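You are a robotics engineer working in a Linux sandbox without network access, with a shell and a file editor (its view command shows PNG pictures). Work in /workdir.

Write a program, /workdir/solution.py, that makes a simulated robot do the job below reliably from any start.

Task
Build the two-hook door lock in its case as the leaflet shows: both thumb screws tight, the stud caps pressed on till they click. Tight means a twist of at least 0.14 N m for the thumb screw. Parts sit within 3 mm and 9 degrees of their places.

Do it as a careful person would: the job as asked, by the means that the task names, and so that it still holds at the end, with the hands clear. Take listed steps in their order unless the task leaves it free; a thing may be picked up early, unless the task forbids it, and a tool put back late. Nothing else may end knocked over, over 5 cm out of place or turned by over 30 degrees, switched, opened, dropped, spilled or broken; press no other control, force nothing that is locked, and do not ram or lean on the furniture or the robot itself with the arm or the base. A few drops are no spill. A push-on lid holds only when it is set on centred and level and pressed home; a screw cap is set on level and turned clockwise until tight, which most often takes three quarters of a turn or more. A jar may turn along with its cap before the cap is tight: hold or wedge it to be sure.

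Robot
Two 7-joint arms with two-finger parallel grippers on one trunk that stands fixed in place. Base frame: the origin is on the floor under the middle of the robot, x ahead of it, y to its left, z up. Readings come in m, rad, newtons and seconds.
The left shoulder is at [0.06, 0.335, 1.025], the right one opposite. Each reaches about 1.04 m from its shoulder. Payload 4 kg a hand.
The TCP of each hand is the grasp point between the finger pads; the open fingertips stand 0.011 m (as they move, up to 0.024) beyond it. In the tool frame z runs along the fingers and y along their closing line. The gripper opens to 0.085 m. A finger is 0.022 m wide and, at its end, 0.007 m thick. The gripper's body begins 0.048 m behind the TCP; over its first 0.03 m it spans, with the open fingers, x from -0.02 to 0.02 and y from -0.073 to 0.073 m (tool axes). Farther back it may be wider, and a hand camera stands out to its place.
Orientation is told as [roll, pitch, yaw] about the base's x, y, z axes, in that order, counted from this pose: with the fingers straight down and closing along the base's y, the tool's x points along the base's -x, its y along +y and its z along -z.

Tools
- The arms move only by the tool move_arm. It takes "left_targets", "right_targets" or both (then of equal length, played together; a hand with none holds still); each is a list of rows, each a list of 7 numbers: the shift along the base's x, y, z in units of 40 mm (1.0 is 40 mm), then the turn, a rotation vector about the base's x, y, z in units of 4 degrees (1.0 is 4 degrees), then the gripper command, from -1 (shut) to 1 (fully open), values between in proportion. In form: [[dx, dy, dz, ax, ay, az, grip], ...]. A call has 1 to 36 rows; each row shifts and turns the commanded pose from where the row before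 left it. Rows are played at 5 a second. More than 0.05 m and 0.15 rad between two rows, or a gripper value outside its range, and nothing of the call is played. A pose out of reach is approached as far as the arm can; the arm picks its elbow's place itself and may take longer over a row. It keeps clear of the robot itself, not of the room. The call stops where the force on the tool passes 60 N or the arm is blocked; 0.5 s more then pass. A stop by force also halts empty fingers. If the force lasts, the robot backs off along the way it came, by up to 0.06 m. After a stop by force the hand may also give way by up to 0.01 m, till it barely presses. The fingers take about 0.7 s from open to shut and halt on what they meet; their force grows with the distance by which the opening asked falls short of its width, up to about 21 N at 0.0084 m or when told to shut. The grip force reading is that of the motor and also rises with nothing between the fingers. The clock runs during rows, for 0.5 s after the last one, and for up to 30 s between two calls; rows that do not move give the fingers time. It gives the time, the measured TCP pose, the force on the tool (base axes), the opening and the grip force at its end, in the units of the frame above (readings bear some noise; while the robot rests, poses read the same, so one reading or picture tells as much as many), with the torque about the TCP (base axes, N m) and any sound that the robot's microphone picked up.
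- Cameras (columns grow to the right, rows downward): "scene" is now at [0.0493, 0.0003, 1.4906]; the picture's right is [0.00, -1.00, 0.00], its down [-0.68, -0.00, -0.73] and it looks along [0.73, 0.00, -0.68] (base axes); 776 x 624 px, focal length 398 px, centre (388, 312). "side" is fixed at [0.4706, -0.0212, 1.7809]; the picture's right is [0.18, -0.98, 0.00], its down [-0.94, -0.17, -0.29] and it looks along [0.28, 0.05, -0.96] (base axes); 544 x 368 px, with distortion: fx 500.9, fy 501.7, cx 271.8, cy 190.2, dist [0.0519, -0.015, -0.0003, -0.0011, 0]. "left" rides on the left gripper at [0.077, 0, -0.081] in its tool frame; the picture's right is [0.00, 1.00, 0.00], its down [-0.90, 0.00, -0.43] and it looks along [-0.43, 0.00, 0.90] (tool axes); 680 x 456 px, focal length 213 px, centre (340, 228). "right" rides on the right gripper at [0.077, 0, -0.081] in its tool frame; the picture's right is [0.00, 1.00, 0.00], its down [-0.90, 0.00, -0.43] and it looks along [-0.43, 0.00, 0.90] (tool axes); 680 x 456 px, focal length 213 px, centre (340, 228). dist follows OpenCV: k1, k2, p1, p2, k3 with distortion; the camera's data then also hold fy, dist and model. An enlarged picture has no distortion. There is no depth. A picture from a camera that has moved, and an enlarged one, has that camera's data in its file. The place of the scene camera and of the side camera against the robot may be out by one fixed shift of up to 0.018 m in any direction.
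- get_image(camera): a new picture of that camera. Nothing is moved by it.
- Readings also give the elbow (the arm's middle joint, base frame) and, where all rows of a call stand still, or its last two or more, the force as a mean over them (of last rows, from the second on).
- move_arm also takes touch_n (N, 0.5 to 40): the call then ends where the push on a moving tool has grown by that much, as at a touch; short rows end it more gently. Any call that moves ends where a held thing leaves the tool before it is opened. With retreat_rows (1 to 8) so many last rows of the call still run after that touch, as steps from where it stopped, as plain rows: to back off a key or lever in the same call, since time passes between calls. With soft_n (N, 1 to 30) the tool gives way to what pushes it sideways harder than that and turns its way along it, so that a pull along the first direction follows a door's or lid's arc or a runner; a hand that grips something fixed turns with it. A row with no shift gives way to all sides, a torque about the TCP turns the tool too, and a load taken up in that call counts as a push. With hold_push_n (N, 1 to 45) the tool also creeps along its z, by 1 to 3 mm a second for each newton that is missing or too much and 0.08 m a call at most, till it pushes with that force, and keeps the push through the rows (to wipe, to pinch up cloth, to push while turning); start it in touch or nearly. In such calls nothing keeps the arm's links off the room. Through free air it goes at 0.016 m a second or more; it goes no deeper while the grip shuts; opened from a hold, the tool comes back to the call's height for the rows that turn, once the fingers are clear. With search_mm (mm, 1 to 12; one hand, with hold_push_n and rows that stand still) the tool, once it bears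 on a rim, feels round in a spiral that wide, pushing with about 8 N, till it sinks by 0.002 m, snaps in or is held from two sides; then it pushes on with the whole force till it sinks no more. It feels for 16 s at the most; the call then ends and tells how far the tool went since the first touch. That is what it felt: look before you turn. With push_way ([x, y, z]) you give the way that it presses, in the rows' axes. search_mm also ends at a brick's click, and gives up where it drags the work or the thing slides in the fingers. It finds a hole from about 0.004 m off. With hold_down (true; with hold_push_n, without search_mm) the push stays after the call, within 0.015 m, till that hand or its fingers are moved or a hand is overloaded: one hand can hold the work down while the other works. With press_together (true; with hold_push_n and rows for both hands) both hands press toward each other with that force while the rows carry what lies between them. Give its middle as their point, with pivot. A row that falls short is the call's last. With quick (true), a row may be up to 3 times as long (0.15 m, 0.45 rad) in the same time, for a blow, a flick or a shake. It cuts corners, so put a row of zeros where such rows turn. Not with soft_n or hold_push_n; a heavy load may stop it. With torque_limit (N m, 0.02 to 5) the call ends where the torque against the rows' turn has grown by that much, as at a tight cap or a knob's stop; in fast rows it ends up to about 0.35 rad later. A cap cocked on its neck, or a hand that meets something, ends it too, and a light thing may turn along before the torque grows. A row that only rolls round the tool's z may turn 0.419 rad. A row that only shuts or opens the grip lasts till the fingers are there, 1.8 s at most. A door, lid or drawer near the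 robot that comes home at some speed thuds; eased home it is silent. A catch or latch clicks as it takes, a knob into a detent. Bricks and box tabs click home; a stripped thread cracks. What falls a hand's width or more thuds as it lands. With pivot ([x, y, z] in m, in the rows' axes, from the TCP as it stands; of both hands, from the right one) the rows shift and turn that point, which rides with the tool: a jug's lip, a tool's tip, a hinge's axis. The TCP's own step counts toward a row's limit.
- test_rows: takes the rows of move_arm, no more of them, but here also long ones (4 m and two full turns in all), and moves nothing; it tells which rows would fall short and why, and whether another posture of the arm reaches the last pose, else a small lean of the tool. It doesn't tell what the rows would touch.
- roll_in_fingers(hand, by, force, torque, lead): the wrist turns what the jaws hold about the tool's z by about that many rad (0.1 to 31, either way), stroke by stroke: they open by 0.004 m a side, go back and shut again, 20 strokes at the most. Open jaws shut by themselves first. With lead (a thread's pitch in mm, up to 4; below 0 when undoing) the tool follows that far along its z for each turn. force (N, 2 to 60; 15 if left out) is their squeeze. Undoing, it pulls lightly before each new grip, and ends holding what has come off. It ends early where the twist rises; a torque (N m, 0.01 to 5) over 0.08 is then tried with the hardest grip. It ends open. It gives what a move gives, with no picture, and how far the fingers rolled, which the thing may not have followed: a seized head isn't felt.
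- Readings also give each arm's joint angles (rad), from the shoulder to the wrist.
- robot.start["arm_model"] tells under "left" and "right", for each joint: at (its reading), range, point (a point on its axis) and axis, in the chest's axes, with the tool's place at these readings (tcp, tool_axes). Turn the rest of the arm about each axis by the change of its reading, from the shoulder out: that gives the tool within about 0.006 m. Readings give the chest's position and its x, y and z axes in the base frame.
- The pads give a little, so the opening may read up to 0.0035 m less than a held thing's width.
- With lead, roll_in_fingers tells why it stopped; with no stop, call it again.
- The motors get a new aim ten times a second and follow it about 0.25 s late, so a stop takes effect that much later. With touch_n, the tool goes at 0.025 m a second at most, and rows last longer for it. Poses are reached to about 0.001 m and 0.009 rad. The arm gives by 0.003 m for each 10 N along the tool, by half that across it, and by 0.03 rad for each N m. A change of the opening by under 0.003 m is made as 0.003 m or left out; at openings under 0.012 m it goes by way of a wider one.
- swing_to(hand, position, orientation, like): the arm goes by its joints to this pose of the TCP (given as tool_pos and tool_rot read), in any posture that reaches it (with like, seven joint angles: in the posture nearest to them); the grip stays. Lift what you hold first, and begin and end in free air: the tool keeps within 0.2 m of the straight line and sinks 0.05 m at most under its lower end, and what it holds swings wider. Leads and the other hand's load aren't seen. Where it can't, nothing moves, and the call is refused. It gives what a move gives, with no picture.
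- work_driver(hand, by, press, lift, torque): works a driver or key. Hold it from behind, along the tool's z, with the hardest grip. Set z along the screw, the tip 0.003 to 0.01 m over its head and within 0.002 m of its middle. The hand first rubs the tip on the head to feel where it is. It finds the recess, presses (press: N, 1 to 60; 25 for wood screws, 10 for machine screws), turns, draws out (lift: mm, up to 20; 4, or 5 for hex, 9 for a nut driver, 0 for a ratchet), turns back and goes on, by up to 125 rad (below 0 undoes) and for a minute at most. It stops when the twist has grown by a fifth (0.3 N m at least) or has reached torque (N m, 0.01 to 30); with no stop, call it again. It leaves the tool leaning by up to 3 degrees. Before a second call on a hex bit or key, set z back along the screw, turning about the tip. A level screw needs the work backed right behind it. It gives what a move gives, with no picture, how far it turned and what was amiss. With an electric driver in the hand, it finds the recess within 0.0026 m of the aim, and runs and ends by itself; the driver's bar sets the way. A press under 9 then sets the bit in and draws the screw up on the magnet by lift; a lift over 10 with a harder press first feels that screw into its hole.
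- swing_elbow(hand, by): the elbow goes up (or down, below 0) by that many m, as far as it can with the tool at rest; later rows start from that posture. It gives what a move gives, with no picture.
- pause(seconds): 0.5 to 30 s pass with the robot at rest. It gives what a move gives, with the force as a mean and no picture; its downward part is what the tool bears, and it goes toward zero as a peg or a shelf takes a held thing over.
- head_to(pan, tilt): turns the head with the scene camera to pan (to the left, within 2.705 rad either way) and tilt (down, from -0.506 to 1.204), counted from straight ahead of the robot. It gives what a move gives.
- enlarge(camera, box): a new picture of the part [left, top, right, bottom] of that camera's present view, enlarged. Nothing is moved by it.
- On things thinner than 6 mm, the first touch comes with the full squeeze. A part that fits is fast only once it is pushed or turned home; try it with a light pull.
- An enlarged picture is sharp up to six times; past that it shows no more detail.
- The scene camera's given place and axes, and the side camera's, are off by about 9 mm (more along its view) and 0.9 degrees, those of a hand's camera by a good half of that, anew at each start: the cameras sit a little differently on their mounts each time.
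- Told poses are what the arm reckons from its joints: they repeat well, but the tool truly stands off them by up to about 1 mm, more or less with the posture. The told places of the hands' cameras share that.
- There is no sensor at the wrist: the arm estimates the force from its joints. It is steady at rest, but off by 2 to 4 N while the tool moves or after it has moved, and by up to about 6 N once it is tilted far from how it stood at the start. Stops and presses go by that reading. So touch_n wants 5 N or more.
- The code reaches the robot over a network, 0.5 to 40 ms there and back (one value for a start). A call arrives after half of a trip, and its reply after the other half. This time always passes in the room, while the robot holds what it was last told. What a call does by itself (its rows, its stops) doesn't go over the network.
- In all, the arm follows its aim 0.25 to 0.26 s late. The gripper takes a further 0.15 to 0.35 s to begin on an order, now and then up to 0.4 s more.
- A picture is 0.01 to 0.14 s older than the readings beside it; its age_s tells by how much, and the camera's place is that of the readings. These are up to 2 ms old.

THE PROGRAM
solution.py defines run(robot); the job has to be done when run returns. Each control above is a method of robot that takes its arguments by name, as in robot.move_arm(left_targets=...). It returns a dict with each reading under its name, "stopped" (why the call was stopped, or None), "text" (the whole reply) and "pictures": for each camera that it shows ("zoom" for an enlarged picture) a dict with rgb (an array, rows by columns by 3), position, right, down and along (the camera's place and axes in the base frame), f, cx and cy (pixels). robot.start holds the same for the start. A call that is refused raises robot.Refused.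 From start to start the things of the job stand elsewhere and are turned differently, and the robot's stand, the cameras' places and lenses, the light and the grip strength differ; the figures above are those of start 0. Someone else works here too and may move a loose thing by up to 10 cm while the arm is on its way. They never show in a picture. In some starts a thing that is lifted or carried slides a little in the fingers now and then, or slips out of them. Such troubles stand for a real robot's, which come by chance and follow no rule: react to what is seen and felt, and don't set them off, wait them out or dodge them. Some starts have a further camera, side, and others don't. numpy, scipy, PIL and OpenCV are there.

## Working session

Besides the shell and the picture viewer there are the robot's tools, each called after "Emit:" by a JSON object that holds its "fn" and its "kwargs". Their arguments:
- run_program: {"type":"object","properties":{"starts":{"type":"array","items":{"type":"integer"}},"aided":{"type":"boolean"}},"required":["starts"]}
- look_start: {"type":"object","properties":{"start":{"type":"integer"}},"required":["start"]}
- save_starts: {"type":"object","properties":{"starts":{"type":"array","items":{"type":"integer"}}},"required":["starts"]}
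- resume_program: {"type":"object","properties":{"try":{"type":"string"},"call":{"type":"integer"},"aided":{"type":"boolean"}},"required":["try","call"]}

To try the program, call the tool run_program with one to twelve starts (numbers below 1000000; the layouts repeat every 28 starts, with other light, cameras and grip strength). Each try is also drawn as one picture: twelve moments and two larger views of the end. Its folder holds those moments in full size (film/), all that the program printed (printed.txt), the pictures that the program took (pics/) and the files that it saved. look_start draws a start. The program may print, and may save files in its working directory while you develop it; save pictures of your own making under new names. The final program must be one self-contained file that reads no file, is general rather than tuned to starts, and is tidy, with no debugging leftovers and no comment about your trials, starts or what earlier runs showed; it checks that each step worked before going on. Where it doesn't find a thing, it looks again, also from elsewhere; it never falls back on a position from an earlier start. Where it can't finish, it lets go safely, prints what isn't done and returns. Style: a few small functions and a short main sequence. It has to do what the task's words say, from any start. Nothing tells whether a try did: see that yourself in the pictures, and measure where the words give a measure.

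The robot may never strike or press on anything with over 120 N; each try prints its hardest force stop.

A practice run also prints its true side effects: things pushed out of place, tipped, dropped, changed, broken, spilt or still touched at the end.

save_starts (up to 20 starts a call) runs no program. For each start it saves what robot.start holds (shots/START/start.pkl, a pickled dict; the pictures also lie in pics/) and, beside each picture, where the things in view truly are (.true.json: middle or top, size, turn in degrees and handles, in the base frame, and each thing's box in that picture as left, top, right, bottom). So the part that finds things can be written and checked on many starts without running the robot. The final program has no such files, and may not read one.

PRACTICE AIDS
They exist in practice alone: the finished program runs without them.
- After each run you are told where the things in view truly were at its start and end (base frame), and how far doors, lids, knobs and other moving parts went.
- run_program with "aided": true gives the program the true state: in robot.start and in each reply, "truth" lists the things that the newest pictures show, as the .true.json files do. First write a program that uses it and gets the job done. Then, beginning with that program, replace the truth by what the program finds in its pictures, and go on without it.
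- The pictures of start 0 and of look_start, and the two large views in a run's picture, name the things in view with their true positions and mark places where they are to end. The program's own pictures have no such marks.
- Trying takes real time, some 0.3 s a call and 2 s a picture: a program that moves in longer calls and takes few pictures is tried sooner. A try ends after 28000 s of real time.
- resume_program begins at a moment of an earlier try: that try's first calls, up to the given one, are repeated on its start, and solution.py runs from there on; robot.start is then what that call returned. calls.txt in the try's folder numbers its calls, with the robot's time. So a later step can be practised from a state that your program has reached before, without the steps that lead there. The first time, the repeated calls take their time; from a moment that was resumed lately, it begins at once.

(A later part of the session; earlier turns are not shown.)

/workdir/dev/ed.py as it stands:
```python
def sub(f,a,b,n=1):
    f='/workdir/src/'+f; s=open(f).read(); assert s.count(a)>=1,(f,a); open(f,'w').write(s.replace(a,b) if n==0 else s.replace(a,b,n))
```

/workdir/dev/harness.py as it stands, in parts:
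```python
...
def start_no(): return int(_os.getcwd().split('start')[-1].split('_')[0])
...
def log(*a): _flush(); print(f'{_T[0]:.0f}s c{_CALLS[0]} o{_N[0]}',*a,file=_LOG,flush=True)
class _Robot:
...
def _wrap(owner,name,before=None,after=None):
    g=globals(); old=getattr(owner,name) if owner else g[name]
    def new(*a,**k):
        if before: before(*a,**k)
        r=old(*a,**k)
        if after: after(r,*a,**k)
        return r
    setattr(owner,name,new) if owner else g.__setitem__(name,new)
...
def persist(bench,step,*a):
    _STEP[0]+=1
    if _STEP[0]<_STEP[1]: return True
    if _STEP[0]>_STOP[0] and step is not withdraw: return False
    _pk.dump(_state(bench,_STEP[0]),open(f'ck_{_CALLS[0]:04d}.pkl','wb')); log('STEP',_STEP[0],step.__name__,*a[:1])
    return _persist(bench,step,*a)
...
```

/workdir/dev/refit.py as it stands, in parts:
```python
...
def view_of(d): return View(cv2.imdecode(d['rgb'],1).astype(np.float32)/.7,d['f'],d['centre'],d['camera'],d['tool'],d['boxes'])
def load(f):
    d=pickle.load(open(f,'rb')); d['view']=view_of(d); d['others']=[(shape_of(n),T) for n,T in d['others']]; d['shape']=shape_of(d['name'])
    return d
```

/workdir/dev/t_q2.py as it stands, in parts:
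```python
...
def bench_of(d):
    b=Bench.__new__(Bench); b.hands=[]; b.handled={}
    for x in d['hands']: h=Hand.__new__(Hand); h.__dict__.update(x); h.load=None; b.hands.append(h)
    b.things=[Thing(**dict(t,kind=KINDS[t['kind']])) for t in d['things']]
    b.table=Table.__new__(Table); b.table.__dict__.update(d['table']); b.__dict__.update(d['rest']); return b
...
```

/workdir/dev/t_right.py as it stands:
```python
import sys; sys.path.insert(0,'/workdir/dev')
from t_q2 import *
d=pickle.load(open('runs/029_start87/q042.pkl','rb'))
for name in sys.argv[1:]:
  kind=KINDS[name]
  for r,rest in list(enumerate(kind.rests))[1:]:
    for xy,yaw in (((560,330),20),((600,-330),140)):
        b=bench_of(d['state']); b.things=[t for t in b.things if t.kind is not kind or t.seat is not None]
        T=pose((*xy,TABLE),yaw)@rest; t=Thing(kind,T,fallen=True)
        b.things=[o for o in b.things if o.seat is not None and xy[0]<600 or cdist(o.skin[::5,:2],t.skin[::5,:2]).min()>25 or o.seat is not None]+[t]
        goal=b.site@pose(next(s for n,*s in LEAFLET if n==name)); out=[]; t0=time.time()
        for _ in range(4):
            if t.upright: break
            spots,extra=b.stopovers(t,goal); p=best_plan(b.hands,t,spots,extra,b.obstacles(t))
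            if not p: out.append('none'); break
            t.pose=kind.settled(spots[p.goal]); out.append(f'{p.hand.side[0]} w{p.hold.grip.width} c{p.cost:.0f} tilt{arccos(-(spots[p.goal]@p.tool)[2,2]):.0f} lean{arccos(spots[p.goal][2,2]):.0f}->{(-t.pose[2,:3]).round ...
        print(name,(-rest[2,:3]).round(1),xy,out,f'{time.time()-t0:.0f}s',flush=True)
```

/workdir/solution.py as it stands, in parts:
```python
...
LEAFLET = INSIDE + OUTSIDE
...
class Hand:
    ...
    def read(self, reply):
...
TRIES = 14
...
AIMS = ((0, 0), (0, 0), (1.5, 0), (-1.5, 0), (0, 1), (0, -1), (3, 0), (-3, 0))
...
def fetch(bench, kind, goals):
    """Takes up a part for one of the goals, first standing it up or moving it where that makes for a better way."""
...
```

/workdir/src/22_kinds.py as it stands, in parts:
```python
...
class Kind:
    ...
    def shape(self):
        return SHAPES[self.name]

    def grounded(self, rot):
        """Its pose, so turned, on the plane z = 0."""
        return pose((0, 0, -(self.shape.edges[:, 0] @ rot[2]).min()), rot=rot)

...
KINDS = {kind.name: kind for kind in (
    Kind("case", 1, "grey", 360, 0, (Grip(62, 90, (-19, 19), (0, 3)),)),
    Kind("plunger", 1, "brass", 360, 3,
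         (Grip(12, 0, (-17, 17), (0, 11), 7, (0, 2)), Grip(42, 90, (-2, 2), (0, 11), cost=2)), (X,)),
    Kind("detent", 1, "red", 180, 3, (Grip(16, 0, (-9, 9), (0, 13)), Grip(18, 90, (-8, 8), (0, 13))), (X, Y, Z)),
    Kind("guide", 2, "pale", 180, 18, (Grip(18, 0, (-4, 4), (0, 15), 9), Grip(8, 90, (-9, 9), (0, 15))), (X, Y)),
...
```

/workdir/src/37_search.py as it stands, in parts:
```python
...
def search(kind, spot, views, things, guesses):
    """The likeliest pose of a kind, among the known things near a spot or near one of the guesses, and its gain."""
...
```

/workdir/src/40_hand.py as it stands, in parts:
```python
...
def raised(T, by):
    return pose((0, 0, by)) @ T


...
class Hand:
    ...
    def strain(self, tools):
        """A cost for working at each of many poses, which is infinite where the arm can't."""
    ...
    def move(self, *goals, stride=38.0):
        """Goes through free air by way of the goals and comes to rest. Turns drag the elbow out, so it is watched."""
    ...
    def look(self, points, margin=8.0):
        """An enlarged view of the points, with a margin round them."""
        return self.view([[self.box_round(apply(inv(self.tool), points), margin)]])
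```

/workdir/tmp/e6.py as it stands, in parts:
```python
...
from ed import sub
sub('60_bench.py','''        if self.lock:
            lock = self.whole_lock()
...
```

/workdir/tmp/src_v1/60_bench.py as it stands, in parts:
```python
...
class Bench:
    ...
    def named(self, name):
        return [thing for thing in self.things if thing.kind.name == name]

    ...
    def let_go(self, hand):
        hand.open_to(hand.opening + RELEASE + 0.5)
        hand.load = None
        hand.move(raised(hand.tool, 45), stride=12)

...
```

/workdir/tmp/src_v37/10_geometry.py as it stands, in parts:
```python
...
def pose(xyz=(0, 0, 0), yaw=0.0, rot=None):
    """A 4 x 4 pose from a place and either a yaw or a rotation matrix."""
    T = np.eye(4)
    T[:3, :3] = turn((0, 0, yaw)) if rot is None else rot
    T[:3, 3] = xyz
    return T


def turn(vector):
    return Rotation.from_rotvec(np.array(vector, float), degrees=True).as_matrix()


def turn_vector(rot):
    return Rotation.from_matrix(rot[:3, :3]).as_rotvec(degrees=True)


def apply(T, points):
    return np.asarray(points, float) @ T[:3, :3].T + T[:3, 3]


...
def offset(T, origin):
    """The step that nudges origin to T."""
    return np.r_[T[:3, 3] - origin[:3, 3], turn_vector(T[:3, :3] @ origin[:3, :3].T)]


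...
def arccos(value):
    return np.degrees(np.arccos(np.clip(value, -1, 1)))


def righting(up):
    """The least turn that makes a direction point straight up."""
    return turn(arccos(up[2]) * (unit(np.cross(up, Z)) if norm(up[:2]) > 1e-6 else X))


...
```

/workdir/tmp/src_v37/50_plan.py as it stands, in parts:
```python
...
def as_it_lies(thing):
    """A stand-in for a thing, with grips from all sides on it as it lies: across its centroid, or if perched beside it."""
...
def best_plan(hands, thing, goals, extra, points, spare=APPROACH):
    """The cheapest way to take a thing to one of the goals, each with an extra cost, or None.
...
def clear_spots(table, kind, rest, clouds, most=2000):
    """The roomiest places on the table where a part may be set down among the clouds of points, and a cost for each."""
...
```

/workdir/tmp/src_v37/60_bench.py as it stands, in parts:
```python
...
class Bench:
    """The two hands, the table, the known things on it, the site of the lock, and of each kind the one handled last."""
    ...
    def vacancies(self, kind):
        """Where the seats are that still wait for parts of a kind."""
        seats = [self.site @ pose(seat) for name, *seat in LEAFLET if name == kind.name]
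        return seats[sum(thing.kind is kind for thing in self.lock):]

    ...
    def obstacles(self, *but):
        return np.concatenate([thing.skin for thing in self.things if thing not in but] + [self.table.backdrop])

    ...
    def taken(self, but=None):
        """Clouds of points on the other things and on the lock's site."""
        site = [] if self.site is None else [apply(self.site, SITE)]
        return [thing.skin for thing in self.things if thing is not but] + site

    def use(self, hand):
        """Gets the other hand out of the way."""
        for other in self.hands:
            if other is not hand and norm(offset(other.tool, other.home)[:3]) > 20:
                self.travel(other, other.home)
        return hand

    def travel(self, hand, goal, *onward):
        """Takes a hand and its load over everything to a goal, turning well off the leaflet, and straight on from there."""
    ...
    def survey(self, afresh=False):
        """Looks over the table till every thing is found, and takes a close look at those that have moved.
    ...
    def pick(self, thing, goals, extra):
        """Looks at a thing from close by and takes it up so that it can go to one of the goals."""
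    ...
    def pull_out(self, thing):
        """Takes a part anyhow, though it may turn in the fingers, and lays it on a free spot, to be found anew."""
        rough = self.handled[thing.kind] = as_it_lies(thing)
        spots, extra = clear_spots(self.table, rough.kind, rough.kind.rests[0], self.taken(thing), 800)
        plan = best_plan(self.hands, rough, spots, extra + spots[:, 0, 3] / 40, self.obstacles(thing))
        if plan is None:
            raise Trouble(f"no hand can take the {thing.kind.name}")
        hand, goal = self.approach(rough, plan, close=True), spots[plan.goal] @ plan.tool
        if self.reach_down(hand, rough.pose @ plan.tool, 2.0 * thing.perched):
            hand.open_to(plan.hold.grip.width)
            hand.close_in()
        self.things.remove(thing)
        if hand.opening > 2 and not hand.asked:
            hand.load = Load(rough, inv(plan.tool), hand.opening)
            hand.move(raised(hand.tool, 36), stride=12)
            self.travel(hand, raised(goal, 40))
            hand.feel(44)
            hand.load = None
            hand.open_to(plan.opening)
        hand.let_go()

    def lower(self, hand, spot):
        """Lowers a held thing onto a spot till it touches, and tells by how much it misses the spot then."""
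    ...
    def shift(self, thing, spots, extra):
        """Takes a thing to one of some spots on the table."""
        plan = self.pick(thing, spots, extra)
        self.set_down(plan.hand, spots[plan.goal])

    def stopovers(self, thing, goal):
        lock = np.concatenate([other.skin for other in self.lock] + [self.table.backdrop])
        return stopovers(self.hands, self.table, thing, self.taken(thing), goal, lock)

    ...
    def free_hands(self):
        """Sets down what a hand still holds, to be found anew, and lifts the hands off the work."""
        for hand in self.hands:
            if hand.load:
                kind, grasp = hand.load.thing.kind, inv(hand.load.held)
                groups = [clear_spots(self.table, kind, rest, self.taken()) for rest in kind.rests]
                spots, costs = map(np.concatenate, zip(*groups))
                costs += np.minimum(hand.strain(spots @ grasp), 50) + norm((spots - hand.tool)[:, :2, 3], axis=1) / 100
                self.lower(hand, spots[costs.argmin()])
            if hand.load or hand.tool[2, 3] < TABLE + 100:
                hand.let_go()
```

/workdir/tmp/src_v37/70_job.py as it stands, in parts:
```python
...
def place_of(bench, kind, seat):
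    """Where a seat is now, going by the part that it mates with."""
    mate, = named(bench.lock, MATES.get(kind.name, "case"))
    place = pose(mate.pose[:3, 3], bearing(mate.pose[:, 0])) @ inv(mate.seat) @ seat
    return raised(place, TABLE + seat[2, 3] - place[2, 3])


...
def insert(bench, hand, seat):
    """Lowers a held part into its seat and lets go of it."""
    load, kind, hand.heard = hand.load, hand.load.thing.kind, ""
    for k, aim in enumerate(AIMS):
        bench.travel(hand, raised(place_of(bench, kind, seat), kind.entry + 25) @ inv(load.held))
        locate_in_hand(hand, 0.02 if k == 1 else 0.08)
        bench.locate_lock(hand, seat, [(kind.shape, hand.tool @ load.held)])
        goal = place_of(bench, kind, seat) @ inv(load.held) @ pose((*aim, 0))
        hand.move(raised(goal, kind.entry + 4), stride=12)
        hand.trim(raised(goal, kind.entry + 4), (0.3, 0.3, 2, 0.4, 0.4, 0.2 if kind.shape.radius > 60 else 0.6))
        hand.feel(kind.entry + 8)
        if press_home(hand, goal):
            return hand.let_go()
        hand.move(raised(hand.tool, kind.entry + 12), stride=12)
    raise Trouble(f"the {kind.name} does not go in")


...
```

```bash
cd /workdir; sed -i 's/goal=b.site@pose(next(s for n,\*s in LEAFLET if n==name))/goal=b.vacancies(kind)[0]/' dev/t_right.py; cat > tmp/e3.py <<'EOF'
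import sys; sys.path.insert(0,'/workdir/dev')
from ed import sub
sub('60_bench.py','''        """Takes a part anyhow, though it may turn in the fingers, and lays it on a free spot, to be found anew."""
        rough = self.handled[thing.kind] = as_it_lies(thing)
        spots, extra = clear_spots(self.table, rough.kind, rough.kind.rests[0], self.taken(thing), 800)
        plan = best_plan(self.hands, rough, spots, extra + spots[:, 0, 3] / 40, self.obstacles(thing))
''','''        """Takes a part anyhow, though it may turn in the fingers, and lays it on a free spot, to be found anew.

        Where it can, it turns the part towards upright."""
        rough = self.handled[thing.kind] = as_it_lies(thing)
        upright = offset(pose(rot=righting(thing.pose[:3, 2])), np.eye(4))[3:]
        rests = [rough.kind.grounded(turn(share * upright)) for share in (0, 0.5, 1)]
        spots, extra = self.free_spots(rough.kind, rests, thing, 400)
        extra += spots[:, 0, 3] / 40 + arccos((spots @ inv(rough.pose) @ thing.pose)[:, 2, 2]) / 8
        plan = best_plan(self.hands, rough, spots, extra, self.obstacles(thing))
''')
sub('60_bench.py','''    def use(self, hand):
''','''    def free_spots(self, kind, rests, but=None, most=2000):
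        """Where a kind may be set down in any of some rests, and a cost for each spot."""
        groups = [clear_spots(self.table, kind, rest, self.taken(but), most) for rest in rests]
        return map(np.concatenate, zip(*groups))

    def use(self, hand):
''')
sub('60_bench.py','''                groups = [clear_spots(self.table, kind, rest, self.taken()) for rest in kind.rests]
                spots, costs = map(np.concatenate, zip(*groups))
                costs += np.minimum(hand.strain(spots @ grasp), 50) + norm((spots - hand.tool)[:, :2, 3], axis=1) / 100
                self.lower(hand, spots[costs.argmin()])
''','''                spots, costs = self.free_spots(kind, kind.rests)
                costs += np.minimum(hand.strain(spots @ grasp), 50) + norm((spots - hand.tool)[:, :2, 3], axis=1) / 100
                self.lower(hand, spots[np.argmin(costs + arccos(spots[:, 2, 2]) / 20)])
''')
sub('70_job.py','''    """Lowers a held part into its seat and lets go of it."""
''','''    """Lowers a held part into its seat and lets go of it. A cover hides the lock, so after a miss it is held aside to look."""
''')
sub('70_job.py','''        bench.travel(hand, raised(place_of(bench, kind, seat), kind.entry + 25) @ inv(load.held))
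''','''        aside = 50 * (k > 0 and kind.name == "cover")
        bench.travel(hand, pose((-aside, 0, kind.entry + 25)) @ place_of(bench, kind, seat) @ inv(load.held))
''')
sub('70_job.py','''        hand.move(raised(goal, kind.entry + 4), stride=12)
''','''        hand.move(*[raised(goal, kind.entry + 25)] * bool(aside), raised(goal, kind.entry + 4), stride=12)
''')
EOF
python tmp/e3.py; grep -n "def offset" -B8 -A5 src/10_geometry.py;  cat > dev/t_q3.py <<'EOF'
import sys; sys.path.insert(0,'/workdir/dev')
from t_q2 import *
for arg in sys.argv[1:]:
    d=pickle.load(open('runs/%s.pkl'%arg,'rb')); b=bench_of(d['state']); kind=KINDS[d['kind']]; t0=time.time()
    T,g=search(kind,d['spot'],[view_of(v) for v in d['views']],b.things,d['guesses'])
    o=d['found']
    print(arg,kind.name,f'gain {g/kind.shape.radius:.1f}',apply(T,kind.shape.middle).round(1),T[2,:3].round(2),'was',apply(o,kind.shape.middle).round(1),o[2,:3].round(2),f'{time.time()-t0:.0f}s',flush=True)
EOF
(timeout 280 python dev/t_q3.py 029_start93/q033 029_start87/q042 029_start87/q043 029_start92/q047 029_start60/q043 > tmp/r1.txt 2>&1 &  timeout 280 python dev/t_right.py hook > tmp/r2.txt 2>&1; wait); cat tmp/r1.txt tmp/r2.txt
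```

```text
25-    return points @ poses[:, :3, :3].transpose(0, 2, 1) + poses[:, None, :3, 3]
26-
27-
28-def nudge(T, step):
29-    """T shifted by step[:3] and turned about its own origin by step[3:]."""
30-    return pose(T[:3, 3] + step[:3], rot=turn(step[3:]) @ T[:3, :3])
31-
32-
33:def offset(T, origin):
34-    """The step that nudges origin to T."""
35-    return np.r_[T[:3, 3] - origin[:3, 3], turn_vector(T[:3, :3] @ origin[:3, :3].T)]
36-
37-
38-def freedom(T, shifts, turns, frame=None):
029_start93/q033 spindle gain 12.3 [589.6 -11.  795.8] [-0.   -0.01  1.  ] was [596.2 -21.3 764. ] [-0.03  0.    1.  ] 15s
029_start87/q042 hub gain 15.5 [751.9 114.1 749.8] [ 0.94 -0.34  0.01] was [750.2 111.9 753.3] [-0.68  0.73 -0.  ] 41s
029_start87/q043 hub gain 13.5 [751.7 113.7 749.7] [ 0.94 -0.34 -0.  ] was [743.4 115.3 756.1] [ 0.64  0.63 -0.43] 41s
029_start92/q047 backplate gain 20.3 [ 658.8 -381.2  764. ] [0. 1. 0.] was [ 673.8 -151.3  772.1] [-0.03  0.21  0.98] 30s
029_start60/q043 hub gain 21.6 [660.9 -31.3 755.2] [-0.02  0.36  0.93] was [660.9 -31.3 755.2] [-0.01  0.36  0.93] 37s
hook [ 0.  -0.1  1. ] (560, 330) ['l w70 c31 tilt56 lean104->[-1.  -0.1 -0. ]', 'l w9 c10 tilt47 lean43->[ 0.  0. -1.]'] 5s
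hook [ 0.  -0.1  1. ] (600, -330) ['r w70 c31 tilt56 lean104->[-1.  -0.1 -0. ]', 'r w9 c10 tilt47 lean43->[-0.  0. -1.]'] 4s
hook [ 1.   0.3 -0. ] (560, 330) ['l w9 c11 tilt47 lean43->[ 0.  0. -1.]'] 4s
hook [ 1.   0.3 -0. ] (600, -330) ['r w9 c11 tilt47 lean43->[-0.  0. -1.]'] 3s
hook [-1.  -0.1  0. ] (560, 330) ['l w9 c11 tilt47 lean43->[-0.  0. -1.]'] 2s
hook [-1.  -0.1  0. ] (600, -330) ['r w9 c11 tilt47 lean43->[-0. -0. -1.]'] 2s
```

```bash
cd /workdir; python - <<'EOF'
import sys; sys.path.insert(0,'/workdir/dev')
from ed import sub
sub('60_bench.py','upright = offset(pose(rot=righting(thing.pose[:3, 2])), np.eye(4))[3:]','upright = turn_vector(righting(thing.pose[:3, 2]))')
EOF
grep -n "def turn_vector" -A3 src/10_geometry.py; cat > dev/exp8.py <<'EOF'
_L={n:[p for p in LEAFLET if p[0]==n] for n in KINDS}
_PLANS={100:('hub',(4,1),'fit'),101:('hub',(4,1),'fit'),102:('hub',(4,1),'pull'),103:('hub',(2,),'fit'),104:('hub',(3,),'fit'),
        105:('hook',(2,),'fit'),106:('hook',(3,),'fit'),107:('hook',(3,1),'fit'),108:('bar',('roll',),'fetch'),
        109:('cover',(),'miss'),110:('guide',(1,),'pull'),111:('lever',(1,),'pull')}
def _truth(h,name,tag):
    T=h.robot.get_image(camera='scene').get('truth') or []; T=T.get('things',T) if isinstance(T,dict) else T
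    log('TRUTH',tag,[(np.round(np.array(t['centre'])*1e3,1).tolist(),t['yaw'],t['tilt']) for t in T if name in t['name'] and 'centre' in t])
_wrap(Bench,'set_down',None,lambda r,b,h,s:_truth(h,list(b.handled)[-1].name,'set'))
_wrap(Bench,'pull_out',None,lambda r,b,t:_truth(b.hands[0],t.kind.name,'pulled'))
_Rg=_Robot.__getattr__
def _capped(s,n):
    if _T[0]>720: raise RuntimeError('practice time cap')
    return _Rg(s,n)
_Robot.__getattr__=_capped
def _first(b,name): return min(named(b.loose,name),key=lambda t:t.pose[2,2]+t.pose[0,3]/1e5)
def lay(b,name,r):
    t=_first(b,name); kind=t.kind
    if r=='roll':
        p=b.pick(t,*b.stopovers(t,b.vacancies(kind)[0])); h=p.hand; spots,c=clear_spots(b.table,kind,kind.rests[0],b.taken())
        spots=raised(spots,0)@pose((0,0,22),rot=turn((58,0,0))); c=c+h.strain(spots@inv(h.load.held))
        b.travel(h,spots[c.argmin()]@inv(h.load.held)); b.travel(h,spots[c.argmin()]@inv(h.load.held)); h.let_go(); _truth(h,name,'rolled'); b.survey(); return
    spots,extra=clear_spots(b.table,kind,kind.rests[r],b.taken(t),1500)
    if not best_plan(b.hands,t,spots,extra,b.obstacles(t)): log('NOPLAN'); return
    b.shift(t,spots,extra); t.fallen=True
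def pull(b,name): b.pull_out(_first(b,name)); b.survey()
def take(b,name): fetch(b,KINDS[name],b.vacancies(KINDS[name])[:1]); b.free_hands()
def run(robot):
    global TRIES,AIMS; TRIES=4; t=_tm.time()
    r=_Robot(robot); b=Bench(r); name,rests,then=_PLANS[start_no()]
    try:
        persist(b,get_ready); persist(b,Bench.survey); persist(b,set_up_case)
        for k in rests: persist(b,lay,name,k)
        if name in('hook','guide'):
            t0=_first(b,name); _named=named
            globals()['named']=lambda things,n:(lambda L:L[:1] if n==name and things and things[0].seat is None else L)(sorted(_named(things,n),key=lambda t:(not t.fallen,t.pose[2,2])))
        if then=='miss': AIMS=((4,3),)+AIMS[1:]
        if then=='pull': persist(b,pull,name)
        log('RESULT',persist(b,take,name) if then=='fetch' or name=='lever' else persist(b,fit_part,*_L[name][0]))
    except Exception: log(traceback.format_exc()[-400:])
    log('END real',round(_tm.time()-t),'cpu',round(_tm.process_time()))
EOF
./build.sh; (timeout 200 python dev/mock.py 2 2>&1 | tail -3 & timeout 200 python dev/mock.py 13 2>&1 | tail -3; wait); ./build.sh dev/harness.py dev/exp8.py; python -c "import ast;ast.parse(open('solution.py').read())"
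```

```text
15:def turn_vector(rot):
16-    return Rotation.from_matrix(rot[:3, :3]).as_rotvec(degrees=True)
17-
18-
The lock is built.
2 site [ 700. -150.] 90 case:r62/0/4>TABLE plun:r12/0/2 dete:r16/0/1 guid:r18/0/2 guid:r18/0/2 hub:r34.8/0/3 hook:r22/0/2 hook:l22/20/6 bar:r13/-20/5 face:r4/0/1 cove:l58/-3/7>TABLE cove:r58/0/4 scre:r19.8/0/1 scre:r19.8/-10/4 back:r48/0/1 spin:r8/10/3 leve:r19/0/1 cyli:r17/20/4 hand:r14/0/1 cap:r14/0/1 cap:r14/-10/4 robot 739s cpu 21s {('case', 0), ('case', 'screw'), ('plunger', 4), ('stand', 'spindle'), ('detent', 1)}
The lock is built.
13 site [640. -10.] 90 case:r62/0/4>TABLE plun:l12/0/3 dete:l16/0/1 guid:l18/0/2 guid:l18/0/2 hub:l34.8/0/3 hook:l22/0/3 hook:l5/30/26>TABLE hook:l22/0/3 bar:l13/0/2 face:r4/0/1 cove:l6/-10/12 scre:r19.8/0/1 scre:r19.8/10/3 back:r48/0/1 spin:r8/10/3 leve:r19/0/1 cyli:r17/0/1 hand:r14/0/2 cap:r14/0/1 cap:r14/-10/3 robot 785s cpu 22s {('stand', 'spindle'), ('plunger', 4), ('detent', 1), ('case', 3)}
```

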